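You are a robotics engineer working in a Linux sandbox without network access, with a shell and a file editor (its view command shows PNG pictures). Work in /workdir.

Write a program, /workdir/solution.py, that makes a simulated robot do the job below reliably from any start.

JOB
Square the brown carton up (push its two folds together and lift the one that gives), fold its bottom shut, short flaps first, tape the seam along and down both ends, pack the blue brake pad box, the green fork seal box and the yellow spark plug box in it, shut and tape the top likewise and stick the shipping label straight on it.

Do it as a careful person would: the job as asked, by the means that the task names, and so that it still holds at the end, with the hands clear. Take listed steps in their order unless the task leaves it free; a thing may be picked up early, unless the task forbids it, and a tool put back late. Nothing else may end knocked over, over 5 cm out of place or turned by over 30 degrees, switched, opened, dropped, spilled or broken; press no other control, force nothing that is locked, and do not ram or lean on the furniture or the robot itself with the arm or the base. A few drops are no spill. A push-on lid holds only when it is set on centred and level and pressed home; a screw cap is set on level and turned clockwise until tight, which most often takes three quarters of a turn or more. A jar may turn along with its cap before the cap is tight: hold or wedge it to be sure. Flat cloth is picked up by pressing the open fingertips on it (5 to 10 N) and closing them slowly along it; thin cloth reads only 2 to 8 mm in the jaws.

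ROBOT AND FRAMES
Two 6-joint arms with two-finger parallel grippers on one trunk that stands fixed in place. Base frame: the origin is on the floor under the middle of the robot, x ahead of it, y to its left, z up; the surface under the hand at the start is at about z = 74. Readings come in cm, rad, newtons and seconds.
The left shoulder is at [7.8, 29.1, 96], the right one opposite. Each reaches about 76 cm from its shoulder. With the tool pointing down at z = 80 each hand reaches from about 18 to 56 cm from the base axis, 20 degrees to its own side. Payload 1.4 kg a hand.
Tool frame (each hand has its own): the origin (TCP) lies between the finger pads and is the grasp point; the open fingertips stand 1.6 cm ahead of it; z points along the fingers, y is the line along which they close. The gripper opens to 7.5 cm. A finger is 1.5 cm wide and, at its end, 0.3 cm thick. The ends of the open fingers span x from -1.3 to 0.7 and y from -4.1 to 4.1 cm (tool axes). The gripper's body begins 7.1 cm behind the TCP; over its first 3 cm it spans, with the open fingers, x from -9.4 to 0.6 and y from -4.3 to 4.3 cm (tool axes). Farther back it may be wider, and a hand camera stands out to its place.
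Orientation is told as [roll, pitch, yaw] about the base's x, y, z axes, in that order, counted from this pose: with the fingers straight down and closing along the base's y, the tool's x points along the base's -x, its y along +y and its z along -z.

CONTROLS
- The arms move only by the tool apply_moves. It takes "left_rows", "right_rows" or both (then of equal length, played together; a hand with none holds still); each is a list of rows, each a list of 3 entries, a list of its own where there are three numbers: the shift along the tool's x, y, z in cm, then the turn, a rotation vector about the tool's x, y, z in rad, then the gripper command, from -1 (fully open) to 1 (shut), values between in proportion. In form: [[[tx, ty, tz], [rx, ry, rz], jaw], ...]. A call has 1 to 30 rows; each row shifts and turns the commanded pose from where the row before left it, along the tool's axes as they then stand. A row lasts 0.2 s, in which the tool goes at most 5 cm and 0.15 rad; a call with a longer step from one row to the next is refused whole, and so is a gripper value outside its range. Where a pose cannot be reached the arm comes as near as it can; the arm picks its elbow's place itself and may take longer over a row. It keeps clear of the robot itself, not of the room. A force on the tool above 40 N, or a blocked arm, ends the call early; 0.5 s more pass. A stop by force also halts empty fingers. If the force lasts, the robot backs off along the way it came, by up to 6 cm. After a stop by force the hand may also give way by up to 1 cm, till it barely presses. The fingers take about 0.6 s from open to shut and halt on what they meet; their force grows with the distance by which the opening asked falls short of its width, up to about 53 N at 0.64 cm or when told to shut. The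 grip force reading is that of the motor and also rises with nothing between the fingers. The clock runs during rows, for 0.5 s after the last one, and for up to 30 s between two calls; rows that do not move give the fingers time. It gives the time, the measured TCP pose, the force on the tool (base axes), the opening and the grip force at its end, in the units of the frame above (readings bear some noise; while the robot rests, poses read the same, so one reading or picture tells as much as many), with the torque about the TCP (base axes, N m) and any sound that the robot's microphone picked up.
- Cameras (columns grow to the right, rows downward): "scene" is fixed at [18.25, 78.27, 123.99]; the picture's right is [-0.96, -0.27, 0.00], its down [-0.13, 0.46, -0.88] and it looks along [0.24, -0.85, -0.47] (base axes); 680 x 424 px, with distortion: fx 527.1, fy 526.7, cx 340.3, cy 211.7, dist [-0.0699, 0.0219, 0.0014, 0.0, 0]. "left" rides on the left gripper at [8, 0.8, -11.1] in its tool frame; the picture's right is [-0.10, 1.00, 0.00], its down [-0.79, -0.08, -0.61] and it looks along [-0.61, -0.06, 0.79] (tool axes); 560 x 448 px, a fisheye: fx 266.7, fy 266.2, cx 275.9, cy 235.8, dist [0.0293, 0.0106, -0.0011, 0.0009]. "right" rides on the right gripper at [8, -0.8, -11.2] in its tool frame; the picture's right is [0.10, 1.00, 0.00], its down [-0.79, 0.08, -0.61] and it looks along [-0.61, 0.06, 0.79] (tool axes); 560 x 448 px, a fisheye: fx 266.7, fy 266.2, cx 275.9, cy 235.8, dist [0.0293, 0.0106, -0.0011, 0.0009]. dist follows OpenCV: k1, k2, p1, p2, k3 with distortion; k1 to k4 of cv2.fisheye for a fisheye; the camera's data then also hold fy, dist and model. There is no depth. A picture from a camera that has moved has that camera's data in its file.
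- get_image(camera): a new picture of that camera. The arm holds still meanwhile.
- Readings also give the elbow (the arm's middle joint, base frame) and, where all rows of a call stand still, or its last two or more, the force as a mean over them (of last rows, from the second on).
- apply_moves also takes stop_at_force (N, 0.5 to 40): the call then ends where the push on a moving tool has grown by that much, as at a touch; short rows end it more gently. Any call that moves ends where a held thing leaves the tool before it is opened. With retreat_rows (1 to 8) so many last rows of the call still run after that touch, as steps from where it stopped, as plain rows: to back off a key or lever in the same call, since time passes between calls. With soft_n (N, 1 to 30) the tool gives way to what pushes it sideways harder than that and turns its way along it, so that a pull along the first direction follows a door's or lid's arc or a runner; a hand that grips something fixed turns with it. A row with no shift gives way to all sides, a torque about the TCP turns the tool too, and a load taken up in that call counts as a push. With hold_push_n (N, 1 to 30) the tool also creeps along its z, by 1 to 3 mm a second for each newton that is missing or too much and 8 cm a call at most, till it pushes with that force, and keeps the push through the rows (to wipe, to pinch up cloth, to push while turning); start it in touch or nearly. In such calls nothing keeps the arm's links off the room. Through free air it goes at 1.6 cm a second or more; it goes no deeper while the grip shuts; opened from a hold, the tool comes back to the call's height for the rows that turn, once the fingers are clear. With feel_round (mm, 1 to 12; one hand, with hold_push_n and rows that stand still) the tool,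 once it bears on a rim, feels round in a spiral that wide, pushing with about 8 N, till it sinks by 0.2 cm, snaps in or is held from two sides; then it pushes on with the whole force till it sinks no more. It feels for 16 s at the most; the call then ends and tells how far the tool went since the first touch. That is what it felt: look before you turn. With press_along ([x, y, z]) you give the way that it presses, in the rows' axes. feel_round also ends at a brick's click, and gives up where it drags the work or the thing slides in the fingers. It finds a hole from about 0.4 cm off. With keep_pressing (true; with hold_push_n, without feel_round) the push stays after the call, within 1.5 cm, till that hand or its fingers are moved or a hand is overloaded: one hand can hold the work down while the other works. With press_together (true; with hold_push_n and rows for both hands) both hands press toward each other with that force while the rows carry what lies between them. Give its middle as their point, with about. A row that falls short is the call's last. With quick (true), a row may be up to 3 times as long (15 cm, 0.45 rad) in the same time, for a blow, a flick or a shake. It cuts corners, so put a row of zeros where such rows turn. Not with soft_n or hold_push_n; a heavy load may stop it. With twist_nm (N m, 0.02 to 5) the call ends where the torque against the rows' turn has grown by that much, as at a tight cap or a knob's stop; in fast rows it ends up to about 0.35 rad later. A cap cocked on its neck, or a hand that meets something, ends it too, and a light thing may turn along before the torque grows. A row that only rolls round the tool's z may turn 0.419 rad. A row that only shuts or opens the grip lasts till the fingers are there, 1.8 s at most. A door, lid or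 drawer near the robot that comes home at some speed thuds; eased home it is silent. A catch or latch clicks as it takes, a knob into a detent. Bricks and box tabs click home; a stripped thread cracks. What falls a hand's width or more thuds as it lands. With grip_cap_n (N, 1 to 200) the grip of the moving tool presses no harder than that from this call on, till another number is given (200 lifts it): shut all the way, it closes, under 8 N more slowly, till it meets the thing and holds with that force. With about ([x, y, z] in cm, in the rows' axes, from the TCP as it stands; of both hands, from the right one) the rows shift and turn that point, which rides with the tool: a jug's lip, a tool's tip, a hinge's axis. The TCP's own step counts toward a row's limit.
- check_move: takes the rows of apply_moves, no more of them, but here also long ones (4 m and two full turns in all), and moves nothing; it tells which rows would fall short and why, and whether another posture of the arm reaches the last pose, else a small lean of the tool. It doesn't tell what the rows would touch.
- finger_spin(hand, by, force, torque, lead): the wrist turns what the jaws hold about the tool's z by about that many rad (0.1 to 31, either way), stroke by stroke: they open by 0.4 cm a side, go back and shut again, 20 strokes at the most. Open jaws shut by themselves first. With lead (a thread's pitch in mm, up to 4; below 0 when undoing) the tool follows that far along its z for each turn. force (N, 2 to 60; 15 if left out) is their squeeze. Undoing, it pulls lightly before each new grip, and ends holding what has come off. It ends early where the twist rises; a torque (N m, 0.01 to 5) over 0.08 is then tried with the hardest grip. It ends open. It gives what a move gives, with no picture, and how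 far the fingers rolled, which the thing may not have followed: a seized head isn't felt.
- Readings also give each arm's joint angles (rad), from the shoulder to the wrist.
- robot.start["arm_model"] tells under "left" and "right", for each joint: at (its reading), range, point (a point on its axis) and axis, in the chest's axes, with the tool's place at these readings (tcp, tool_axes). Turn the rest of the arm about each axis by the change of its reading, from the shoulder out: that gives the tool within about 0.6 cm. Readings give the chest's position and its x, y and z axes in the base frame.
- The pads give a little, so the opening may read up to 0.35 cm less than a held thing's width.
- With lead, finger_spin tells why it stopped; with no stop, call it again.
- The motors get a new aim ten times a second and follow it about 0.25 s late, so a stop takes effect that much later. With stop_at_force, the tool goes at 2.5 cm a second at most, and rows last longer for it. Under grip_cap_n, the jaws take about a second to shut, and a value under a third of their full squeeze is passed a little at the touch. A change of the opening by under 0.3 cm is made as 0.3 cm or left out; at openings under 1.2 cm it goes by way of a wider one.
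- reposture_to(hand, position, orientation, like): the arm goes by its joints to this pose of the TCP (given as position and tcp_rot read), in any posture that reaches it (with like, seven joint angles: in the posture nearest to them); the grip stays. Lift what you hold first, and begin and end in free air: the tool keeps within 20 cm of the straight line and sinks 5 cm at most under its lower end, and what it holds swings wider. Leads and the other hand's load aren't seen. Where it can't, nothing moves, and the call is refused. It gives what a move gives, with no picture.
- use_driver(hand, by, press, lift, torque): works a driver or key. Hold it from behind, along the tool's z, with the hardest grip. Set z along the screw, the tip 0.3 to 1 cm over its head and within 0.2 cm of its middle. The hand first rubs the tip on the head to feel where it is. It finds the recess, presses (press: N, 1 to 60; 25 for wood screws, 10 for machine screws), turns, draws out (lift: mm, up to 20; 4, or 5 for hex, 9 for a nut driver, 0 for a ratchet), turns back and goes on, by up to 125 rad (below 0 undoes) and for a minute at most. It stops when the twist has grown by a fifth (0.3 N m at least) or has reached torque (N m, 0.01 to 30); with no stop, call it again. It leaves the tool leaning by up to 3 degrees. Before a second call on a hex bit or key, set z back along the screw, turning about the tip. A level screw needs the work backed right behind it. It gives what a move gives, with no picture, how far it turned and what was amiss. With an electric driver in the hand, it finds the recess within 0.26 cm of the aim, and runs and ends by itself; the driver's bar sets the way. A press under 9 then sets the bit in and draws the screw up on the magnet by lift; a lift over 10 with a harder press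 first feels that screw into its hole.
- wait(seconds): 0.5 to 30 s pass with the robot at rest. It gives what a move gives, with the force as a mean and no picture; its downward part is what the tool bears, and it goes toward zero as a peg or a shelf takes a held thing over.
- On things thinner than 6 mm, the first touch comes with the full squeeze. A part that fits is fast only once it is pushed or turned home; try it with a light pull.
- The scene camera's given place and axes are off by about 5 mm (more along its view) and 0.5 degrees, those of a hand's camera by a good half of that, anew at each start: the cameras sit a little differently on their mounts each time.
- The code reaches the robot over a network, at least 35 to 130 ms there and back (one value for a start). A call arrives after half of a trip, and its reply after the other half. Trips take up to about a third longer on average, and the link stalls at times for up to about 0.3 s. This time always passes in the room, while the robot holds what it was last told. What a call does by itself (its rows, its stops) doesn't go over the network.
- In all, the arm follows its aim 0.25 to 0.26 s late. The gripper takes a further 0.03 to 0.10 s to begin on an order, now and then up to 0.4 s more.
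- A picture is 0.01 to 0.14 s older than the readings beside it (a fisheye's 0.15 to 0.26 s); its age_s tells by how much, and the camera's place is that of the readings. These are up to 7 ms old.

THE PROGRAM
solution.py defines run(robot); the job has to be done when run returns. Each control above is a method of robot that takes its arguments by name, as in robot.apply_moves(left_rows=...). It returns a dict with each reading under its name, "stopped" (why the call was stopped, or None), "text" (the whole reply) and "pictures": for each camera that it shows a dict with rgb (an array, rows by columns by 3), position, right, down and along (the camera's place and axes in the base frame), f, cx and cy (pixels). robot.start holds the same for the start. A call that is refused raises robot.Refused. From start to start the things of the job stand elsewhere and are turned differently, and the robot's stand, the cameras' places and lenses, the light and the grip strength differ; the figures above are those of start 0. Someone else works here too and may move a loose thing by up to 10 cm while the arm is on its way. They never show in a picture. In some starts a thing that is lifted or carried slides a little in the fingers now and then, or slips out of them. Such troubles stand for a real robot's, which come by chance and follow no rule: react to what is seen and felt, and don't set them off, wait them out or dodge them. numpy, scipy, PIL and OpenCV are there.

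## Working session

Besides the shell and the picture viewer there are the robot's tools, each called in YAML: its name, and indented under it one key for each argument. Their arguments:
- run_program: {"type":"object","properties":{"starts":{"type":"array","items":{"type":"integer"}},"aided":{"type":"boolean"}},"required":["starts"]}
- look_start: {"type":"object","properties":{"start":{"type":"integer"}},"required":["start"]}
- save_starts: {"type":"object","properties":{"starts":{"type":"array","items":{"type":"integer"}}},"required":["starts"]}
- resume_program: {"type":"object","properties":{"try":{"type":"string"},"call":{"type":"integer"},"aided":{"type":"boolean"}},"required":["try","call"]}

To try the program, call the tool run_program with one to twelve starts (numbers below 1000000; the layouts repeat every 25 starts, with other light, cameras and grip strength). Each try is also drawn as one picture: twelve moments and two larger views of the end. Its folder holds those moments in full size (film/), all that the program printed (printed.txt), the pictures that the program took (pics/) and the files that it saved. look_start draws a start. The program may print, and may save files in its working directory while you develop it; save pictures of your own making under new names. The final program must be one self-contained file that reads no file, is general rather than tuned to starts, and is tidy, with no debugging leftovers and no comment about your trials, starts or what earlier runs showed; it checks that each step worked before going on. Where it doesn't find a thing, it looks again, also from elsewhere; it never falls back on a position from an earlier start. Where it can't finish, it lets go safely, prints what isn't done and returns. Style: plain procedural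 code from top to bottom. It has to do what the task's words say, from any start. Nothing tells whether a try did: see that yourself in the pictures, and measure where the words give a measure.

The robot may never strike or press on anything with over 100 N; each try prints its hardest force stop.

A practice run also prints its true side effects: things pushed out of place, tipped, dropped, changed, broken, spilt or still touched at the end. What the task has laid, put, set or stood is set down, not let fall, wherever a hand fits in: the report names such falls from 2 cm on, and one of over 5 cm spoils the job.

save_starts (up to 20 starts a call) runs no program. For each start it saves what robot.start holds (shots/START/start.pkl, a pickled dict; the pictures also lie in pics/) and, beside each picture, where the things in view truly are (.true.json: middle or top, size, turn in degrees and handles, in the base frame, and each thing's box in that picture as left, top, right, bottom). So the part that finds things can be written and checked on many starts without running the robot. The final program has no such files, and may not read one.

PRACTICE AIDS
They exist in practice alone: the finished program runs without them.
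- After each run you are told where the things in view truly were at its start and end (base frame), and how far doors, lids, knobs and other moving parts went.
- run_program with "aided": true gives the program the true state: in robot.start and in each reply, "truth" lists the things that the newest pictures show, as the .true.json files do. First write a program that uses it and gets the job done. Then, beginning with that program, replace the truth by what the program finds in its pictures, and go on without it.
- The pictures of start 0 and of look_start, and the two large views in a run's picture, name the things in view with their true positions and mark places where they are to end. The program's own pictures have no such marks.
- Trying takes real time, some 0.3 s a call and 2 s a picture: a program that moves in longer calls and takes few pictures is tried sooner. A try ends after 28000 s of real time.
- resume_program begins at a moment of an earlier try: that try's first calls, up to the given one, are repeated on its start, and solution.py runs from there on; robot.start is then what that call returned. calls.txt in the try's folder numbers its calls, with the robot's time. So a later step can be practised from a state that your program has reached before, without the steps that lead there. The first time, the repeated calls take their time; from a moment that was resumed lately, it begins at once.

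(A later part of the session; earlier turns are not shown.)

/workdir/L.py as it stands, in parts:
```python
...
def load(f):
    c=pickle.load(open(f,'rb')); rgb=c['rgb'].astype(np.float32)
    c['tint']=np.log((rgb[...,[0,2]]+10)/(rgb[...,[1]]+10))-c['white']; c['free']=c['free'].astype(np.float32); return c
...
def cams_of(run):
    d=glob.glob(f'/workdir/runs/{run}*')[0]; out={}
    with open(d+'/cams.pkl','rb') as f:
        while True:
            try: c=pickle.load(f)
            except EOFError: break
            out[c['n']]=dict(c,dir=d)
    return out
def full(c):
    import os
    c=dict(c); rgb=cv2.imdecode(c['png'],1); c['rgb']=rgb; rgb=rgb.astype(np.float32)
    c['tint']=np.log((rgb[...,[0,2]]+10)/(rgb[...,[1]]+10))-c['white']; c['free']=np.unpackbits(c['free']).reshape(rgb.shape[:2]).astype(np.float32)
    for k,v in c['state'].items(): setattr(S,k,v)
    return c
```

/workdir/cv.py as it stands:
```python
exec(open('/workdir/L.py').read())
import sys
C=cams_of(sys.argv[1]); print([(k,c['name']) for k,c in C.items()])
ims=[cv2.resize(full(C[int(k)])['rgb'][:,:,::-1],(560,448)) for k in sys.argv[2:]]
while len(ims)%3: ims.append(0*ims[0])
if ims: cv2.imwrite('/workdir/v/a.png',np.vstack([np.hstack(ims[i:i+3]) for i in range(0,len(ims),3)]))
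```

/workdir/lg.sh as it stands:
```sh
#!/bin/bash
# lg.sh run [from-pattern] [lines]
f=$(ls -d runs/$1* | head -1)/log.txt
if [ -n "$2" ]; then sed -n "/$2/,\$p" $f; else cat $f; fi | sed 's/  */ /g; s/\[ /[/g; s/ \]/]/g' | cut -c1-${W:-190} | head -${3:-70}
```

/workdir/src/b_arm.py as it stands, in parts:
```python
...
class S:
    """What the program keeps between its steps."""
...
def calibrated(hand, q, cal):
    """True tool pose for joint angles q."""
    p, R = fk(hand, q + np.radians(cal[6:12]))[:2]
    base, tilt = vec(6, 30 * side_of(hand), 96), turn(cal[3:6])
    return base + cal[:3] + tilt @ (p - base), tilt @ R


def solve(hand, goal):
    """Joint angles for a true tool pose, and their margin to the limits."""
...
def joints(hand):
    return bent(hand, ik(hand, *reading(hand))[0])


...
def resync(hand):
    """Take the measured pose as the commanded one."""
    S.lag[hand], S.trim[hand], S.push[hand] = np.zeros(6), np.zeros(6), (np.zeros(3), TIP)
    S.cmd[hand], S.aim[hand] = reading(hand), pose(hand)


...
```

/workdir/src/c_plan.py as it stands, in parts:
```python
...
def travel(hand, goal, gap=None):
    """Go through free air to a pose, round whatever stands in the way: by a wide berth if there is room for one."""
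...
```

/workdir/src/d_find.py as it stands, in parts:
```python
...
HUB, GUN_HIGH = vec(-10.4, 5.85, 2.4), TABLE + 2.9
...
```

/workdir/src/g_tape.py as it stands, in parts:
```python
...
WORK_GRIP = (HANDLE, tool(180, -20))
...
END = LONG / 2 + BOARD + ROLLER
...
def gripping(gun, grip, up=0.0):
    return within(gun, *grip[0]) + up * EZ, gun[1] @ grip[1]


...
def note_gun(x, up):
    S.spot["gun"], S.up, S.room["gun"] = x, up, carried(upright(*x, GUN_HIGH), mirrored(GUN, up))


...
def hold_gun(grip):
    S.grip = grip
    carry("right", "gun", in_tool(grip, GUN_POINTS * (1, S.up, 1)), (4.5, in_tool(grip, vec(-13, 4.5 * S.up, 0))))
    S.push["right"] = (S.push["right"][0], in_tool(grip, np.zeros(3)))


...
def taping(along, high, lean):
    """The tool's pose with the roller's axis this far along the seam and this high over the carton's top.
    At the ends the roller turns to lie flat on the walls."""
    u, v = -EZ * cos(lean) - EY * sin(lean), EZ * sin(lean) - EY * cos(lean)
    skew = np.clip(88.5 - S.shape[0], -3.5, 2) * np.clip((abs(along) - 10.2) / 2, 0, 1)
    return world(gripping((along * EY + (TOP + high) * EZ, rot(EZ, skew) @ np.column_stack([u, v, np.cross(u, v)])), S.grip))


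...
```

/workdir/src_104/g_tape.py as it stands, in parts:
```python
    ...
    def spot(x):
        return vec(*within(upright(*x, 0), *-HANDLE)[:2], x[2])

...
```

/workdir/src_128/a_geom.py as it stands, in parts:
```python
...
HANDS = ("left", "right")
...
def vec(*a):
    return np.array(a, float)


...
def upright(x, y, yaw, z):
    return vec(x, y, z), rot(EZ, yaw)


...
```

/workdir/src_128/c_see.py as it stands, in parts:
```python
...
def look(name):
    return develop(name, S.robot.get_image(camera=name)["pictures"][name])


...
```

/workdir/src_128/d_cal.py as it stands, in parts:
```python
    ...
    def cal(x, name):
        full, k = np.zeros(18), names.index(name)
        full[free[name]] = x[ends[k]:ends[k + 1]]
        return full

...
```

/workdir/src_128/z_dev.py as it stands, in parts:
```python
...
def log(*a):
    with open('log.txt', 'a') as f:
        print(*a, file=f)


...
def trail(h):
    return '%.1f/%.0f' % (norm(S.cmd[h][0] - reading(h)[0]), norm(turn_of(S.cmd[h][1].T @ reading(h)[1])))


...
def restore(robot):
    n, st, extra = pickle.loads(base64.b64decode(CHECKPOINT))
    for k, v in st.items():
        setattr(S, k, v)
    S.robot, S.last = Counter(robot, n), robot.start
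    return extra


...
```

```bash
cd /workdir; cat src/b_arm.py
```

```text
# ---------------------------------------------------------------- the arms

LIMITS = np.array([[-2.583, 3.019], [-1.536, 2.059], [0.035, 3.054], [-1.536, 1.536], [0.035, 3.107], [-2.059, 2.059]])
UPPER, FORE, CRANK = 26.4, math.hypot(24.5, 6.0), math.atan2(6.0, 24.5)
STIFFNESS = vec(80, 80, 80, 10, 10, 10)                     # of the motors, N m per rad
FLEX = np.radians([0.05, 0.045, 0.08, 0.32, 0.6, 0.5])      # behind the motors, rad per N m
BACKLASH = np.radians([0.16, 0.08, 0.04, 0.03, 0.08, 0.09])
SAG = np.radians([0, -0.1, -0.2, 0, 0, 0])
TIP = vec(-0.2, 0, 1.6)
OPEN = 7.5


class S:
    """What the program keeps between its steps."""
    robot = last = None
    cal = {}    # per camera: errors of the arm's base (6), its joints (6) and the camera's mount (6)
    cmd = {}    # pose last commanded, as the motors count it
    aim = {}    # true pose last wanted
    lag = {}    # side of each joint's friction band, -1 to 1
    trim = {}   # joint offsets that make up for what is left of the sag
    push = {}   # force that the hand is to exert, and where (tool axes)
    load = {}   # weight that the hand carries, and where (tool axes)
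    gap = {}    # opening last asked for
    held = {}   # points of what the hand carries (tool axes)
    thing = {}  # name of what the hand carries
    room = {}   # blocks of each thing to keep clear of
    white = {}  # tint of the bench in each camera
    eye = {}    # a picture by each hand's camera, for planning where to look from
    spot = {}   # x, y and heading of each loose thing where it was last seen or set down
    size = {}   # length, width and height of each box as it lies
    lost = set(HANDS)       # the hands whose commanded pose is not known for sure
    heard = []  # sounds since the list was last emptied
    grip = None             # where and how the carried thing is held
    up = 1                  # whether the tape gun lies the right way up (1) or overturned (-1)
    place = shape = None    # the carton's pose; its corner angle and the angles of its lower and upper flaps


def side_of(hand):
    return 1 if hand == "left" else -1


def fk(hand, q):
    """Tool pose as the motors count it, and the six joints' points and axes."""
    s = side_of(hand)
    p, R, points, axes = vec(6, 30 * s, 96), np.eye(3), [], []
    for axis, angle, link in zip((-s * EZ, EY, EY, EY, s * EX, s * EZ), np.degrees(q) - (0, 0, 90, 90, 90, 0),
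                                 ((2, 0, 0), (0, 0, UPPER), (24.5, 0, 6), (0, 0, -7.4), (0, 0, 0), (-4.4, 0, -16.63))):
        points.append(p)
        axes.append(R @ axis)
        R = R @ turn(axis * angle)
        p = p + R @ link
    return p, R @ DOWN, np.array(points), np.array(axes)


def ik(hand, p, R):
    """Joint angles for a pose as the motors count it, and their margin to the limits (below 0: out of reach)."""
    s = side_of(hand)
    w = p - R @ vec(4.4, 0, 16.63) - vec(6, 30 * s, 96)
    yaw = math.atan2(w[1], w[0])
    M = rot(EZ, -deg(yaw)) @ R @ DOWN
    pitch, side, roll = math.atan2(M[0, 2], M[2, 2]), -math.asin(np.clip(M[1, 2], -1, 1)), math.atan2(M[1, 0], M[1, 1])
    r, h = math.hypot(w[0], w[1]) - 2 + 7.4 * math.sin(pitch), w[2] + 7.4 * math.cos(pitch)
    d = math.hypot(r, h)
    bend = math.acos(np.clip((d * d - UPPER**2 - FORE**2) / (2 * UPPER * FORE), -1, 1))
    lift = math.atan2(r, h) - math.atan2(FORE * math.sin(bend), UPPER + FORE * math.cos(bend))
    q = vec(-s * yaw, lift, bend + CRANK, pitch - lift - bend - CRANK + math.pi, math.pi / 2 + s * side, s * roll)
    return q, min(np.min(q - LIMITS[:, 0]), np.min(LIMITS[:, 1] - q), (UPPER + FORE - d) / 10, (math.hypot(w[0], w[1]) - 3) / 15)


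def torques(hand, q, force, point):
    """Joint torques (N m) of a force at a point of the tool."""
    p, R, points, axes = fk(hand, q)
    return (np.cross(p + R @ point - points, force) * axes).sum(1) / 100


def weight(hand, q):
    """Joint torques (N m) of the arm's own weight."""
    p, R, points, axes = fk(hand, q)
    masses = [(1.47, points[1:3].mean(0), 2), (0.98, points[2:4].mean(0), 3), (0.47, points[3], 3),
              (0.4, points[4], 4), (0.8, p + R @ vec(-3, 0, -9), 6)]
    return sum((np.cross(c - points, -0.0981 * m * EZ) * axes).sum(1) * (np.arange(6) < n) for m, c, n in masses)


def friction(q):
    """How far each joint trails its aim; it grows with the weight that the joint bears."""
    fore, hand = math.sin(q[1] + q[2] - CRANK), math.sin(q[1] + q[2] + q[3] - math.pi)
    return np.radians([0.38, 0.3 + 0.11 * abs(6.2 * math.sin(q[1]) + 5.2 * fore - 1.1 * hand), 0.8, 0.6 + 0.5 * abs(hand), 0.75, 0.65])


def effort(hand, q, push=None):
    """Joint torques that the hand's push and its load call for."""
    force, point = S.push[hand] if push is None else push
    return torques(hand, q, force, point) + torques(hand, q, S.load[hand][0] * EZ, S.load[hand][1])


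def bent(hand, q):
    """Motor angles plus the give of the parts behind the motors."""
    return q + FLEX * (weight(hand, q) - effort(hand, q)) - BACKLASH * S.lag[hand]


def calibrated(hand, q, cal):
    """True tool pose for joint angles q."""
    p, R = fk(hand, q + np.radians(cal[6:12]))[:2]
    base, tilt = vec(6, 30 * side_of(hand), 96), turn(cal[3:6])
    return base + cal[:3] + tilt @ (p - base), tilt @ R


def solve(hand, goal):
    """Joint angles for a true tool pose, and their margin to the limits."""
    cal = S.cal[hand]
    base, tilt = vec(6, 30 * side_of(hand), 96), turn(cal[3:6])
    q, margin = ik(hand, base + tilt.T @ (goal[0] - cal[:3] - base), tilt.T @ goal[1])
    q = q - np.radians(cal[6:12])
    return q, min(margin, np.min(q - LIMITS[:, 0]), np.min(LIMITS[:, 1] - q))


def reading(hand, reply=None):
    reply = reply or S.last
    return np.array(reply[hand + "_position"], float), Rotation.from_euler("xyz", reply[hand + "_tcp_rot"]).as_matrix() @ DOWN


def joints(hand):
    return bent(hand, ik(hand, *reading(hand))[0])


def pose(hand):
    return calibrated(hand, joints(hand), S.cal[hand])


def where(hand, point=TIP):
    p, R = pose(hand)
    return p + R @ point


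def opening(hand):
    return S.last[hand + "_finger_gap"]


def hand_parts(goal, gap):
    """The hand as convex sets of points: two fingers, the body, the wrist and the camera."""
    def cuts(*rows):
        return np.array([(x, y, z) for z, xs, ys in rows for x in xs for y in ys], float)
    g, w = gap / 2, 5.9 - 0.15 * gap
    finger = cuts((1.6, (-1.0, 0.6), (g, g + 0.3)), (-1, (-2.6, 0.7), (g, g + 0.75)), (-6.6, (-8.0, 0.7), (g, g + 2.6)))
    parts = [finger, finger * (1, -1, 1), cuts((-7.1, (-9.4, 0.6), (-w, w)), (-10.1, (-9.4, 0.6), (-w, w))),
             cuts((-10, (-7.4, -1.4), (-3, 3)), (-19.5, (-7.4, -1.4), (-3, 3))),
             cuts((-9.8, (7.3, 10.5), (-2.3, 2.3)), (-13.5, (-1.4, 10.5), (-2.3, 2.3)))]
    return [goal[0] + part @ goal[1].T for part in parts]


def skeleton(hand, q):
    """The arm as a line through its shoulder, elbow, crank and two wrist joints to the wrist's motor."""
    points, axes = fk(hand, q)[2:]
    crank = points[2] + rot(axes[2], deg(CRANK) - 90) @ (points[3] - points[2]) * 6 / FORE
    return np.array([*points[1:3], crank, *points[3:5], points[4] + 7 * side_of(hand) * axes[4] + 0.2 * (points[3] - points[4])])


def arm_parts(hand):
    """The arm's links as convex sets of points."""
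    points = skeleton(hand, joints(hand) + np.radians(S.cal[hand][6:12])) + S.cal[hand][:3]
    ball = 4.6 * np.vstack([np.eye(3), -np.eye(3), unit(np.array(np.meshgrid(*[(-1, 1)] * 3)).reshape(3, -1).T)])
    return [np.vstack([a + ball, b + ball]) for a, b in zip(points, points[1:])]


# ---------------------------------------------------------------- moving

def resync(hand):
    """Take the measured pose as the commanded one."""
    S.lag[hand], S.trim[hand], S.push[hand] = np.zeros(6), np.zeros(6), (np.zeros(3), TIP)
    S.cmd[hand], S.aim[hand] = reading(hand), pose(hand)


def regain(*hands):
    """Rows count from the commanded pose; where that is in doubt, send the arm to the pose that it is taken to be."""
    for hand in sorted(S.lost.intersection(hands)):
        p, R = S.cmd[hand]
        with contextlib.suppress(S.robot.Refused):
            S.last = S.robot.reposture_to(hand=hand, position=p.tolist(), orientation=Rotation.from_matrix(R @ DOWN).as_euler("xyz").tolist(),
                                          like=list(S.last[hand + "_joint angles"]))
            S.lost.discard(hand); log_reply()
        log('regain', hand, hand not in S.lost, trail(hand))


def carry(hand, name, points=np.zeros((0, 3)), load=(0.0, TIP)):
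    S.thing[hand], S.held[hand], S.load[hand] = name, points, load


def begin(robot):
    S.robot, S.last = robot, robot.start
    S.cal["scene"] = np.zeros(18)
    for hand in HANDS:
        S.cal[hand] = np.r_[0, 0, 0, 0, -1.0, np.zeros(13)]
        S.gap[hand] = min(OPEN, opening(hand))
        carry(hand, None)
        resync(hand)


def commands(hand, path, push):
    """Commanded poses for a path of true ones: each joint is aimed past its friction, sag and load."""
    (before, room), (f0, point) = solve(hand, S.aim[hand]), S.push[hand]
    forces = push if np.ndim(push) == 2 else np.linspace(f0, f0 if push is None else push, len(path) + 1)[1:]
    solved = [solve(hand, goal) for goal in path]
    if min(margin for _, margin in solved) < min(0.005, room - 0.02):
        log("REACH", hand, *min(((q, m, g[0]) for (q, m), g in zip(solved, path)), key=lambda s: s[1]))
        raise Trouble(f"a place is out of the {hand} hand's reach")
    out = []
    for (q, _), force in zip(solved, forces):
        S.push[hand] = (force, point)
        S.lag[hand] = np.clip(S.lag[hand] + (q - before) / rad(0.25), -1, 1)
        S.trim[hand] = S.trim[hand] * np.exp(-np.abs(q - before) / rad(8))
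        before = q
        c = 2 * q - bent(hand, q) + S.lag[hand] * friction(q) + SAG + S.trim[hand] + effort(hand, q) / STIFFNESS
        c = np.clip(c, LIMITS[:, 0] + 0.01, LIMITS[:, 1] - 0.01)
        c[2] = max(c[2], CRANK + 0.12)
        out.append(fk(hand, c)[:2])
    S.aim[hand] = path[-1]
    return out


def leading(hand, goal, force):
    """The pose to aim for so that the soft arm stands at goal and its fingertips exert a force."""
    q = solve(hand, goal)[0]
    return calibrated(hand, q + torques(hand, q, force, TIP) * (1 / STIFFNESS + FLEX), S.cal[hand])


def bearable(hand, goal, force, lead=7.5):
    """The force, cut down so that the arm does not count as blocked for trailing its aim at the end of a call."""
    return force * min(1, lead / norm(leading(hand, goal, force)[0] - goal[0]))


def play(paths, push=None, gap=None, lenient=0, **options):
    """Run a path of true poses for one hand or both, going over to the given pushes and openings.
    If lenient, it goes on that many times after a stop that has left the hands on their way, pushing a little less."""
    push, gap = push or {}, gap or {}
    n = max(len(path) for path in paths.values())
    aims = {h: (path + [path[-1]] * n)[:n] for h, path in paths.items()}
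    gaps = {h: np.linspace(S.gap[h], gap.get(h, S.gap[h]), n + 1)[1:] for h in paths}
    cmds = {h: commands(h, aims[h], push.get(h)) for h in paths}
    S.gap.update(gap)
    rows, owners = {h: [] for h in paths}, []
    for i in range(n):
        k = max(steps(S.cmd[h], cmds[h][i], 4.85, 8.3) for h in paths)
        owners += [i] * k
        for h in paths:
            for q, Q in line(S.cmd[h], cmds[h][i], k):
                p, R = S.cmd[h]
                t, w = (R.T @ (q - p)).round(2), np.radians(turn_of(R.T @ Q)).round(3)
                t, w = t * (norm(t) > 0.045), w * (norm(w) > 0.0025)
                rows[h].append([t.tolist(), w.tolist(), float(1 - 2 * gaps[h][i] / OPEN)])
                S.cmd[h] = (p + R @ t, R @ turn(np.degrees(w)))
    for k in range(0, len(owners), 30):
        S.last = S.robot.apply_moves(**{h + "_rows": r[k:k + 30] for h, r in rows.items()}, **options)
        log_reply()
        S.heard += re.findall(r"rip|snap|thud", "".join(re.findall(r"heard.*", S.last["text"])))
        short = np.array(re.findall(r"short by ([\d.]+) cm and ([\d.]+) rad", S.last["text"]), float).reshape(-1, 2)
        S.lost.update(paths if len(short) else ())
        stop = S.last["stopped"] or "out of reach" * bool((short > (0.9, 0.07)).any())
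        if stop:
            row = re.search(r"row (\d+)", stop)
            reached, wanted = owners[:k + (int(row.group(1)) if row else 30)][-1], dict(S.push)
            ahead = {h: aims[h][reached:] if h in paths else [S.aim[h]] for h in HANDS}
            for h in HANDS:
                if h in paths and S.thing[h] and "left the tool" in stop:
                    S.spot[S.thing[h]], lenient = vec(*where(h)[:2], 0), 0
                    carry(h, None)
                resync(h)
                S.lost.add(h)
            regain(*HANDS)
            if not (lenient and row) or max(norm(pose(h)[0] - ahead[h][0][0]) for h in HANDS) > 3.5:
                raise Trouble("a move was " + stop)
            S.push.update({h: (0.85 * force, point) for h, (force, point) in wanted.items()})
            return play({h: ahead[h] + ahead[h][-1:] for h in HANDS}, lenient=lenient - 1, **options)


def move(v=4.0, n=1, push=None, gap=None, lenient=0, **goals):
    """Go in a straight line, at v cm a row and in at least n rows."""
    n = max(n, *(steps(S.aim[h], goal, v, min(6.5, 2 + 2 * v)) for h, goal in goals.items()))
    play({h: line(S.aim[h], goal, n) for h, goal in goals.items()}, push, gap, lenient)


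def swing(gap=None, **goals):
    """Go through free air by the joints."""
    ends = {h: (solve(h, S.aim[h])[0], solve(h, goal)[0]) for h, goal in goals.items()}
    n = max(int(np.abs(b - a).max() / 0.085) + 2 for a, b in ends.values())
    play({h: [calibrated(h, a + (b - a) * i / n, S.cal[h]) for i in range(1, n)] + [goals[h]] * 2
          for h, (a, b) in ends.items()}, gap=gap)
    regain(*goals)


def stay(*hands, n=3, push=None, gap=None, **options):
    play({h: [S.aim[h]] * n for h in hands}, push, gap, **options)


def settle(*hands, tol=0.15, rounds=3):
    """Trim away what the hands have fallen short of their aims."""
    for _ in range(rounds):
        todo = [h for h in hands if norm(pose(h)[0] - S.aim[h][0]) > tol or norm(turn_of(pose(h)[1].T @ S.aim[h][1])) > 6 * tol]
        if not todo:
            return
        for h in todo:
            short = solve(h, S.aim[h])[0] - joints(h)
            off = np.abs(short) > np.radians([0.12, 0.12, 0.15, 0.25, 0.25, 0.5])
            S.trim[h] = np.where(off & (S.lag[h] * np.sign(short) > 0.9), S.trim[h] + 0.8 * short, S.trim[h])
            S.lag[h] = np.where(off, np.sign(short), S.lag[h])
        stay(*todo, n=2)


def rest(seconds):
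    S.last = S.robot.wait(seconds=seconds)


def miss(hand):
    """How far the point that pushes is from where it should be."""
    return where(hand, S.push[hand][1]) - within(S.aim[hand], *S.push[hand][1])


def shut(hand, force, thinnest, thickest):
    """Close the fingers; is something of this thickness between them?"""
    stay(hand, n=7, gap={hand: 0}, grip_cap_n=force)
    stay(hand)
    return thinnest <= opening(hand) <= thickest
```

View /workdir/runs/140_start600/film.png

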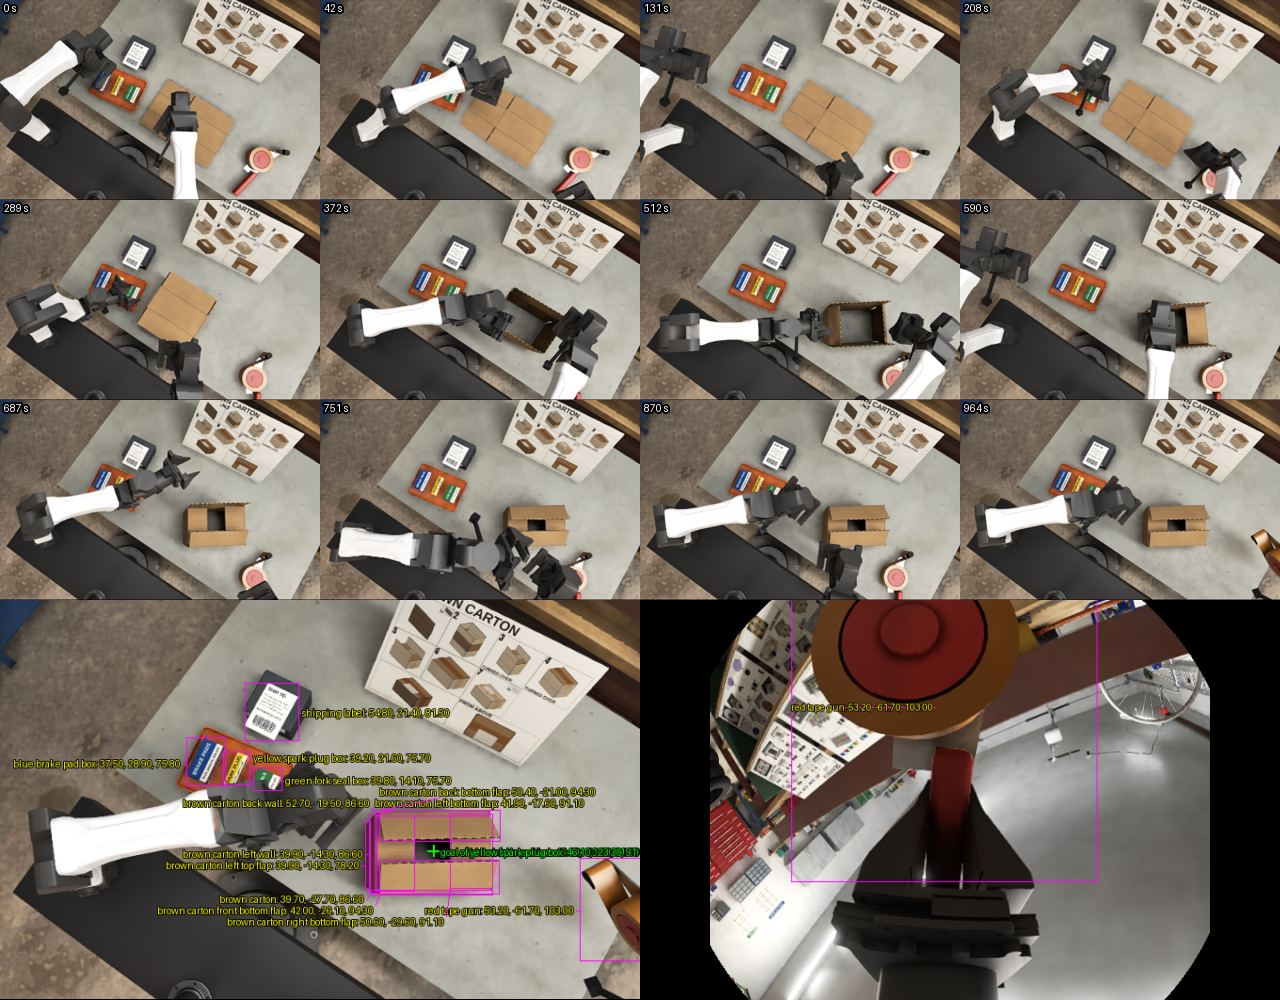

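```bash
cd /workdir; cat src/z_dev.py; cat dev/p1.py; cat L.py | head -60
```

```text
# ---- development helpers
import pickle, base64
np.set_printoptions(precision=2, suppress=True, linewidth=190)


def log(*a):
    with open('log.txt', 'a') as f:
        print(*a, file=f)


class Counter:
    def __init__(s, robot, n=0):
        s.r, s.n, s.start, s.Refused = robot, n, robot.start, robot.Refused
    def __getattr__(s, k):
        f = getattr(s.r, k)
        def g(*a, **kw):
            s.n += 1
            return f(*a, **kw)
        return g


def trail(h):
    return '%.1f/%.0f' % (norm(S.cmd[h][0] - reading(h)[0]), norm(turn_of(S.cmd[h][1].T @ reading(h)[1])))


def log_reply():
    t = [l for l in S.last['text'].split('\n') if not re.match(r'(left_|right_|time|chest|truth|left joints allow|right joints allow)', l) and l.strip()]
    t = [l for l in t if not l.startswith('stops so far')]
    if t or S.last['stopped']:
        log('   !!', getattr(S.robot, 'n', ''), [trail(h) for h in HANDS], ' | '.join(t)[:220])


def truth(reply=None):
    return {t["name"].replace('brown carton ', ''): t for t in (reply or S.last).get("truth", [])}


def th(tag, hands=HANDS, point=TIP):
    T = truth()
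    c = T.get('brown carton') or dict(centre=0, yaw=0, tilt=0)
    ab = lambda k: ''.join(w[0] for w in k.split())[:2]
    log(f'{tag:7s}#{getattr(S.robot, "n", "")}', c['centre'], c['yaw'], c['tilt'], ' '.join(f"{ab(k)}={t['now']:.0f}" for k, t in sorted(T.items(), key=lambda k: k[0].split()[::-1]) if 'now' in t and abs(t['now']) > 0.6 and k not in ('back wall',) and not (k == 'right wall' and 'left wall' in T)),
        *[f"{h[0].upper()}{where(h, point).round(1)} e{(where(h, point) - S.aim[h][0] - S.aim[h][1] @ point).round(1)} F{np.round(S.last[h + '_contact_force']).astype(int)} g{opening(h):.1f} d{trail(h)}" for h in hands])
    return (T.get('left wall') or T.get('right wall') or {}).get('now')


def checkpoint(name, **extra):
    st = {k: v for k, v in vars(S).items() if not k.startswith('__') and k not in ('robot', 'last')}
    pickle.dump((S.robot.n, st, extra), open(f'ck_{name}.pkl', 'wb'))
    log('checkpoint', name, 'call', S.robot.n)


def restore(robot):
    n, st, extra = pickle.loads(base64.b64decode(CHECKPOINT))
    for k, v in st.items():
        setattr(S, k, v)
    S.robot, S.last = Counter(robot, n), robot.start
    return extra


def shot(name, tag):
    cam = look(name)
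    pickle.dump({k: v for k, v in cam.items() if k not in ('tint',)} | {'free': cam['free'].astype(np.uint8), 'hand': {h: pose(h) for h in HANDS}, 'white': S.white.get(name), 'truth': truth()}, open(f'p_{tag}.pkl', 'wb'))
    cv2.imwrite(f'p_{tag}.png', cam['rgb'][:, :, ::-1])
    return cam


def keep(cam, tag):
    pickle.dump({k: v for k, v in cam.items() if k not in ('tint',)} | {'free': cam['free'].astype(np.uint8), 'hand': {h: pose(h) for h in HANDS}, 'white': S.white.get(cam['name']), 'truth': truth(), 'cal': dict(S.cal)}, open(f'p_{tag}.pkl', 'wb'))
    cv2.imwrite(f'p_{tag}.png', cam['rgb'][:, :, ::-1])


def dev_carton(place, shape):
    T = truth(); B = panels(place, *shape)
    walls = np.array([t['centre'] for k, t in T.items() if re.fullmatch(r'\w+ wall|brown carton', k)])
    if not len(walls): return ()
    mine = np.array([b[0] for b in B[::3]]); d = cdist(walls, mine)
    return 'err', (mine[d.argmin(1)] - walls).mean(0), 'spread %.2f' % np.std(mine[d.argmin(1)] - walls, axis=0).max(), 'sq', (T.get('left wall') or T.get('right wall') or {}).get('now')


_look = look
def look(name):
    cam = _look(name)
    meta = {k: v for k, v in cam.items() if k not in ('tint', 'rgb', 'free')} | dict(
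        free=np.packbits(cam['free'] > 0.5), png=cv2.imencode('.png', cam['rgb'], [cv2.IMWRITE_PNG_COMPRESSION, 1])[1], white=np.log((cam['rgb'][0,0,[0,2]]+10.)/(cam['rgb'][0,0,1]+10.))-cam['tint'][0,0], truth=truth(), hand={h: pose(h) for h in HANDS}, n=getattr(S.robot, 'n', 0),
        state={k: getattr(S, k) for k in ('cal', 'room', 'spot', 'place', 'shape', 'thing', 'grip')}, gaps={h: opening(h) for h in HANDS})
    with open('cams.pkl', 'ab') as f:
        pickle.dump(meta, f)
    return cam


def lab(tag, hands=HANDS):
    log(f'{tag:7s}#{S.robot.n}', *[f"{h[0].upper()}{where(h).round(1)} e{miss(h).round(1)} F{np.round(S.last[h + '_contact_force']).astype(int)} g{opening(h):.1f}" for h in hands],
        *[f"{t['centre']} yaw {t['yaw']} tilt {t['tilt']} {t['foot_top_z']}" for k, t in truth().items() if k == 'shipping label'], truth().get('brown carton', {}).get('centre'))

NAMES = 'ready square stand folded taped upright blue green yellow topfolded toptaped label home'.split()


def run(robot):
    todo = dict(zip(NAMES, [s for _, s in JOB] + [tidy_up])); names = NAMES
    if 'CHECKPOINT' in globals():
        restore(robot); S.spot.setdefault('corner', S.spot['flat'] - (15, 63, 0)); names = names[names.index(FROM) + 1:]
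    else:
        begin(Counter(robot))
    for name in names:
        try:
            todo[name]()
        except Trouble as t:
            log('FAILED', name, t); print('FAILED', name, t); return
        checkpoint(name)
        if name == globals().get('STOP'): return
import glob, json
for _f in sorted(glob.glob('/workdir/src/*.py')): exec(compile(open(_f).read(), _f, 'exec'))
def log(*a): print(*a)
def load(f):
    c=pickle.load(open(f,'rb')); rgb=c['rgb'].astype(np.float32)
    c['tint']=np.log((rgb[...,[0,2]]+10)/(rgb[...,[1]]+10))-c['white']; c['free']=c['free'].astype(np.float32); return c
def draw(c,blocks,col=(0,255,0),im=None,k=2):
    if im is None: im=cv2.resize(c['rgb'][:,:,::-1],None,fx=k,fy=k,interpolation=cv2.INTER_CUBIC)
    P,T=edge_points(blocks,edge_samples(blocks,0.4))
    i,px,n=outline(c,blocks,P,T)
    for p in px: cv2.circle(im,tuple(np.round((p+0.5)*k-0.5).astype(int)),1,col,-1)
    return im
def cams_of(run):
    d=glob.glob(f'/workdir/runs/{run}*')[0]; out={}
    with open(d+'/cams.pkl','rb') as f:
        while True:
            try: c=pickle.load(f)
            except EOFError: break
            out[c['n']]=dict(c,dir=d)
    return out
def full(c):
    import os
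    c=dict(c); rgb=cv2.imdecode(c['png'],1); c['rgb']=rgb; rgb=rgb.astype(np.float32)
    c['tint']=np.log((rgb[...,[0,2]]+10)/(rgb[...,[1]]+10))-c['white']; c['free']=np.unpackbits(c['free']).reshape(rgb.shape[:2]).astype(np.float32)
    for k,v in c['state'].items(): setattr(S,k,v)
    return c
```

```bash
cd /workdir; cat > /tmp/t600.py <<'E'
exec(open('L.py').read())
n,st,extra=pickle.load(open('runs/140_start600/ck_folded.pkl','rb'))
for k,v in st.items(): setattr(S,k,v)
C=cams_of('140_start600')
k=max(n for n in C if n<406); print(k)
c=full(C[k])
S.last={h+'_finger_gap':2.2 for h in HANDS}
S.aim['left']=c['hand']['left']
note_gun(vec(49.03,-52,27.2),1)
del S.room['gun']; hold_gun(WORK_GRIP); S.gap['right']=0
S.aim['right']=gripping(upright(*S.spot['gun'],GUN_HIGH),WORK_GRIP,3)
goal=taping(-END-4,-5.8,0)
hand='right'
def play(paths,**k):
    global P
    P=paths['right']
def regain(*a): pass
_fw=find_way
def find_way(*a):
    w=_fw(*a); print('way',None if w is None else np.array(w)); return w
travel('right',goal)
for i,g in enumerate(P[::3]): print(i*3, g[0].round(1), g[1][:,2].round(2), solve('right',g))
E
python3 /tmp/t600.py
```

```text
402
way [[-1.12  0.58  1.92  0.6   1.28  1.53]
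 [-0.7   0.21  1.55 -0.56  1.    0.14]
 [-0.72  0.33  1.76 -0.28  0.9  -0.18]
 [-0.4   0.33  1.55  0.23  0.74 -0.47]]
0 [ 31.8 -59.2  81.1] [ 0.35  0.09 -0.93] (array([-1.1 ,  0.56,  1.91,  0.54,  1.27,  1.46]), np.float64(0.5885161058793389))
3 [ 36.6 -62.1  85.5] [ 0.51 -0.09 -0.86] (array([-1.03,  0.51,  1.85,  0.37,  1.22,  1.25]), np.float64(0.7976257217384173))
6 [ 41.2 -63.9  91.1] [ 0.66 -0.22 -0.71] (array([-0.97,  0.45,  1.79,  0.19,  1.18,  1.04]), np.float64(1.0067353375974946))
9 [ 45.5 -64.6  97.7] [ 0.81 -0.29 -0.52] (array([-0.91,  0.4 ,  1.74,  0.02,  1.14,  0.83]), np.float64(1.0664525052035723))
12 [ 49.1 -64.1 105.3] [ 0.91 -0.3  -0.28] (array([-0.85,  0.34,  1.68, -0.15,  1.1 ,  0.63]), np.float64(1.024545245422836))
15 [ 51.7 -62.3 113.7] [ 0.97 -0.24 -0.04] (array([-0.79,  0.29,  1.62, -0.33,  1.06,  0.42]), np.float64(0.9826379856421))
18 [ 53.  -59.3 122.6] [ 0.97 -0.12  0.2 ] (array([-0.72,  0.23,  1.57, -0.5 ,  1.01,  0.21]), np.float64(0.9407307258613639))
21 [ 53.7 -58.8 118.3] [ 0.99 -0.07  0.11] (array([-0.71,  0.25,  1.62, -0.47,  0.97,  0.03]), np.float64(0.8942898676887371))
24 [ 53.1 -58.7 107.7] [ 0.99 -0.03 -0.12] (array([-0.72,  0.31,  1.73, -0.33,  0.92, -0.13]), np.float64(0.8455822103201648))
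27 [ 54.3 -53.8 104.4] [ 0.96  0.13 -0.24] (array([-0.64,  0.33,  1.71, -0.16,  0.86, -0.25]), np.float64(0.7897781627672829))
30 [ 56.  -46.8 104.9] [ 0.9   0.31 -0.3 ] (array([-0.52,  0.33,  1.63,  0.04,  0.8 , -0.36]), np.float64(0.7304259201222456))
33 [ 56.5 -39.7 105.6] [ 0.8   0.48 -0.34] (array([-0.4 ,  0.33,  1.55,  0.23,  0.74, -0.47]), np.float64(0.6710736774772087))
```

```bash
cd /workdir; ls runs/140_start600/pics | tail -5; ls runs/140_start600/film; ls runs/140_start600/pics | grep scene | tail -3; tail -20 runs/140_start600/printed.txt | cut -c1-300
```

```text
520_right.png
523_right.json
523_right.png
527_right.json
527_right.png
00_0s.png
01_42s.png
02_131s.png
03_208s.png
04_289s.png
05_372s.png
06_512s.png
07_590s.png
08_687s.png
09_751s.png
10_870s.png
11_964s.png
489_scene.png
518_scene.json
518_scene.png
FAILED taped a move was stopped in row 30 (right hand): the arm was blocked; the commanded pose is now the measured one
```

```bash
cd /workdir; ls runs/140_start600/pics | tail -14 | grep png; python3 - <<'E'
import cv2,numpy as np,glob
fs=sorted(glob.glob('runs/140_start600/pics/*.png'))
a=[cv2.imread(f) for f in fs[-3:]]+[cv2.imread('runs/140_start600/pics/518_scene.png')]
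a=[cv2.resize(x,(680,480)) for x in a]
cv2.imwrite('v/a.png',np.vstack([np.hstack(a[:2]),np.hstack(a[2:])]))
E
```

```text
494_right.png
497_right.png
518_scene.png
519_left.png
520_right.png
523_right.png
527_right.png
```

View /workdir/v/a.png

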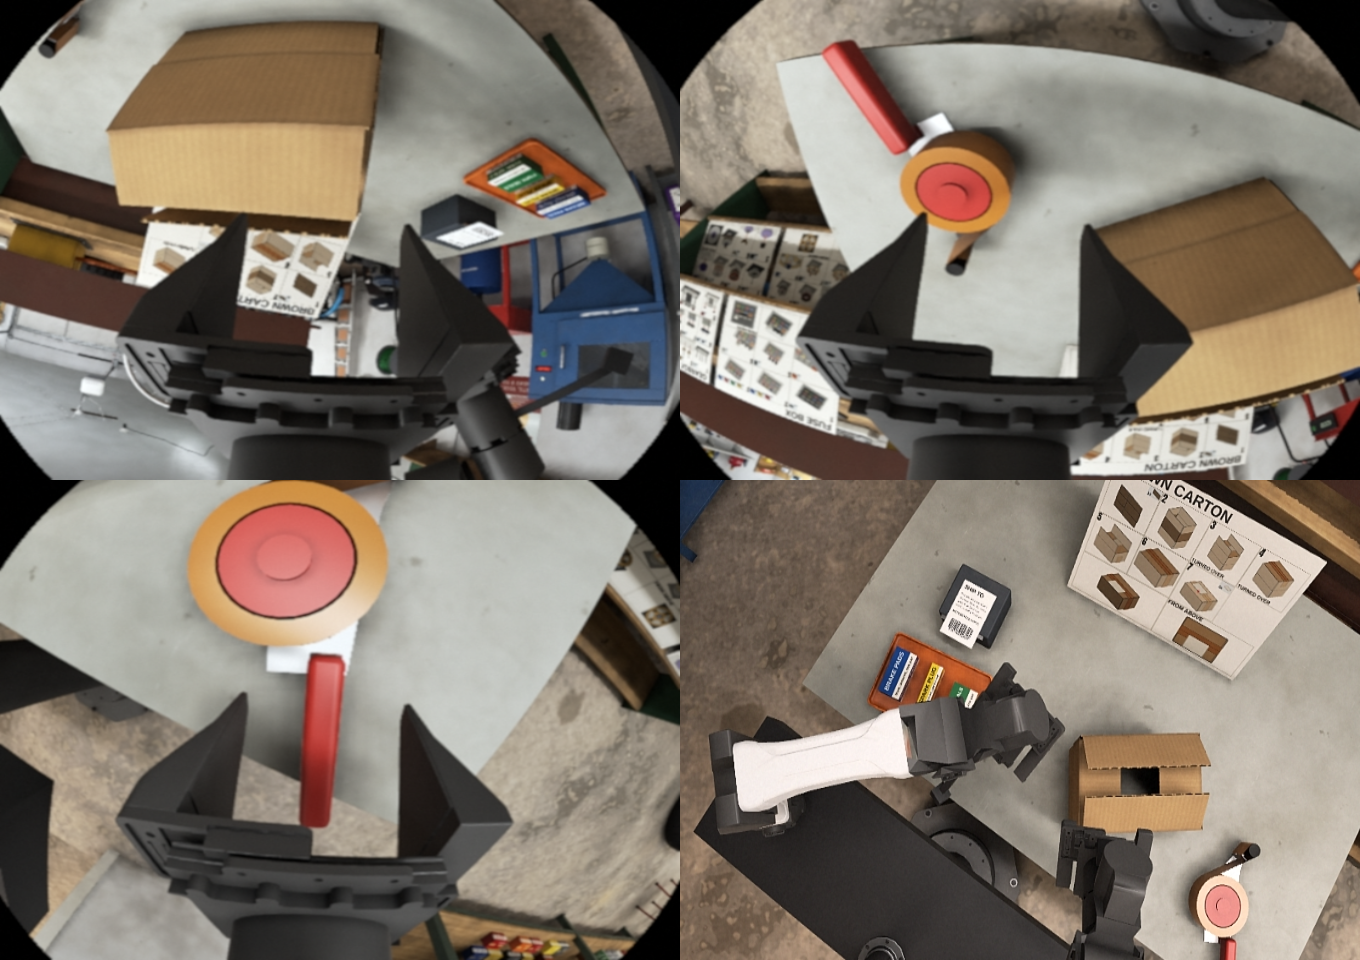

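```bash
cd /workdir; cat runs/140_start600/pics/518_scene.json | cut -c1-400; echo; cat mk.sh; cat > dev/t600.py <<'E'

def run(robot):
    restore(robot)
    S.robot.n = 406
    S.spot['gun'] = vec(49.03,-52,27.2); S.room.pop('gun', None)
    for h in HANDS:
        resync(h); S.lost.add(h)
    hold_gun(WORK_GRIP); S.gap['right'] = 0
    regain('right')
    way = np.array([[-1.12,0.58,1.92,0.6,1.28,1.53],[-0.7,0.21,1.55,-0.56,1.,0.14]])
    qs = np.linspace(way[0], way[1], 21)[1:]
    for k in range(0, 20, 2):
        try:
            play({'right': [calibrated('right', q, S.cal['right']) for q in qs[k:k+2]]})
        except Trouble as t:
            log(t); break
        log(k, qs[k+1], joints('right'), trail('right'), S.last['right_contact_force'], S.last['right_wrist_torque'], S.last['right_joint angles'])
    look('right'); look('scene')
E
./mk.sh -c runs/140_start600/ck_folded.pkl dev/t600.py
```

```text
{"position": [31.03, -6.9, 179.63], "right": [0.5498, -0.8353, 0.0], "down": [-0.8252, -0.5431, -0.1555], "along": [0.1299, 0.0855, -0.9878], "f": 482.6, "cx": 340.3, "cy": 211.7, "fy": 482.3, "dist": [-0.0699, 0.0219, 0.0014, 0.0, 0], "model": "radial", "age_s": 0.078}

#!/bin/bash
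# mk.sh [-c checkpoint.pkl] files...
ck=""; if [ "$1" = "-c" ]; then ck=$2; shift 2; fi
cat src/[a-y]_*.py src/z_dev.py > solution.py
if [ -n "$ck" ]; then echo "CHECKPOINT = '$(base64 -w0 $ck)'" >> solution.py; python3 -c "import pickle;print('resume at call',pickle.load(open('$ck','rb'))[0])"; fi
cat "$@" >> solution.py; python3 -m py_compile solution.py
resume at call 390
```

resume_program:
  try: "140_start600"
  call: 406
  aided: true

```text
start 600: the program ran to its end; ended at 793 s after 12 calls; force stops 0; side effects: pc gun is still touched; pc gun does not stay where it was left; picture: runs/141_start600/film.png
truly, at the start (base frame, cm): brown carton middle [43.0, -7.0, 74.2], turned -90.0 degrees; blue brake pad box middle [37.5, 28.9, 75.8], turned 10.0 degrees; brown carton inside top [38.5, -7.0, 81.8], turned -90.0 degrees; green fork seal box middle [39.8, 14.1, 75.7], turned 9.0 degrees; yellow spark plug box middle [39.2, 21.6, 75.7], turned 11.0 degrees; shipping label middle [54.8, 21.4, 81.5], turned -84.0 degrees; brown carton front bottom flap middle [34.1, -7.0, 74.2], turned to 0.0 degrees (shut 90.0, open 0.0); brown carton left bottom flap middle [34.5, -3.5, 74.8], turned to 0.0 degrees (shut 90.0, open 0.0); orange spares tray middle [38.8, 21.5, 74.7], turned -80.0 degrees; brown carton back bottom flap middle [34.1, -22.0, 75.1], turned to 0.0 degrees (shut 90.0, open 0.0); brown carton left wall middle [43.0, -3.5, 74.8], turned to 2.0 degrees (shut 90.0, open 0.0); brown carton back wall middle [43.0, -22.0, 75.1], turned to 178.0 degrees (shut 90.0, open 0.0); brown carton left top flap middle [51.5, -3.5, 74.8], turned to 0.0 degrees (shut 90.0, open 0.0); brown carton front top flap middle [51.9, -7.0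, 74.2], turned to 0.0 degrees (shut 90.0, open 0.0); label feeder middle [57.3, 21.7, 77.7], turned -84.0 degrees; brown carton back top flap middle [51.9, -22.0, 75.1], turned to 0.0 degrees (shut 90.0, open 0.0)
truly, at the end (base frame, cm): brown carton middle [39.7, -27.7, 86.6], turned -55.0 degrees; blue brake pad box middle [37.5, 28.9, 75.8], turned 10.0 degrees; brown carton inside top [46.1, -23.3, 91.1], turned -55.0 degrees; green fork seal box middle [39.8, 14.1, 75.7], turned 9.0 degrees; yellow spark plug box middle [39.2, 21.6, 75.7], turned 11.0 degrees; shipping label middle [54.8, 21.4, 81.5], turned -84.0 degrees; red tape gun middle [51.4, -61.7, 100.6], turned 57.0 degrees; brown carton left bottom flap middle [41.9, -17.6, 91.1], turned to 94.0 degrees (shut 90.0, open 0.0); brown carton left wall middle [39.9, -14.3, 86.6], turned to 87.6 degrees (shut 90.0, open 0.0); brown carton front bottom flap middle [42.0, -26.1, 94.3], turned to 46.9 degrees (shut 90.0, open 0.0); brown carton back bottom flap middle [50.4, -21.0, 94.3], turned to 47.1 degrees (shut 90.0, open 0.0); brown carton back wall middle [52.7, -19.5, 86.6], turned to 92.4 degrees (shut 90.0, open 0.0); brown carton left top flap middle [39.9, -14.3, 78.2], turned to -0.0 degrees (shut 90.0, open 0.0); brown carton right bottom flap middle [50.6, -29.6, 91.1], turned to 94.0 degrees (shut 90.0, open 0.0); brown carton front top flap middle [39.8, -27.6, 77.8], turned to 1.0 degrees (shut 90.0, open 0.0); brown carton back top flap middle [52.7, -19.5, 77.8], turned to 0.9 degrees (shut 90.0, open 0.0)
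truly, parts that move: brown carton front bottom flap turns from 90 (shut) to 0 (open) degrees: 0 at the start, -0.8 to 82.3 on the way, 46.9 at the end; brown carton left bottom flap turns from 90 (shut) to 0 (open) degrees: 0 at the start, -0.1 to 155 on the way, 94 at the end; brown carton back bottom flap turns from 90 (shut) to 0 (open) degrees: 0 at the start, 0 to 81.3 on the way, 47.1 at the end; brown carton left wall turns from 90 (shut) to 0 (open) degrees: 2 at the start, 2 to 135 on the way, 87.6 at the end; brown carton back wall turns from 90 (shut) to 0 (open) degrees: 178 at the start, 45 to 178 on the way, 92.4 at the end; brown carton left top flap turns from 90 (shut) to 0 (open) degrees: 0 at the start, 0 to 0 on the way, -0 at the end; brown carton front top flap turns from 90 (shut) to 0 (open) degrees: 0 at the start, 0 to 1.4 on the way, 1 at the end; brown carton back top flap turns from 90 (shut) to 0 (open) degrees: 0 at the start, 0 to 2.2 on the way, 0.9 at the end
```

```bash
cd /workdir; W=260 ./lg.sh 141; python3 cv.py 141 >/dev/null
```

```text
regain right True 0.8/2
0 [-1.08 0.54 1.88 0.48 1.25 1.39] [-1.08 0.54 1.88 0.48 1.27 1.4] 4.1/8 [-0.3, 0.5, -6.3] [-0.27, 0.32, -0.04] [-1.075, 0.534, 0.0, 1.873, 0.476, 1.253, 1.401]
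2 [-1.04 0.51 1.85 0.37 1.22 1.25] [-1.04 0.51 1.84 0.37 1.24 1.26] 4.5/8 [0.6, -1.1, -6.4] [-0.27, 0.24, -0.07] [-1.033, 0.501, 0.0, 1.827, 0.361, 1.225, 1.257]
4 [-0.99 0.47 1.81 0.25 1.2 1.11] [-0.99 0.47 1.81 0.25 1.2 1.12] 5.1/9 [0.3, -0.3, -5.5] [-0.23, 0.22, -0.04] [-0.991, 0.464, 0.0, 1.796, 0.241, 1.196, 1.124]
6 [-0.95 0.43 1.77 0.14 1.17 0.97] [-0.95 0.44 1.76 0.14 1.17 0.98] 5.6/9 [0.0, -1.2, -5.4] [-0.23, 0.15, -0.07] [-0.951, 0.429, 0.0, 1.754, 0.127, 1.166, 0.981]
8 [-0.91 0.39 1.73 0.02 1.14 0.83] [-0.91 0.4 1.74 0.02 1.15 0.84] 6.2/10 [0.2, 0.0, -5.6] [-0.16, 0.14, -0.07] [-0.909, 0.389, 0.0, 1.724, 0.007, 1.141, 0.845]
10 [-0.87 0.36 1.7 -0.1 1.11 0.7] [-0.87 0.36 1.7 -0.1 1.12 0.7] 6.6/11 [1.0, -0.7, -6.2] [-0.11, 0.17, -0.05] [-0.864, 0.351, 0.0, 1.688, -0.113, 1.114, 0.705]
 !! 414 ['0.0/0', '8.5/14'] stopped in row 4 (right hand): the arm was blocked; the commanded pose is now the measured one
regain left True 0.0/0
regain right True 1.5/3
a move was stopped in row 4 (right hand): the arm was blocked; the commanded pose is now the measured one
```

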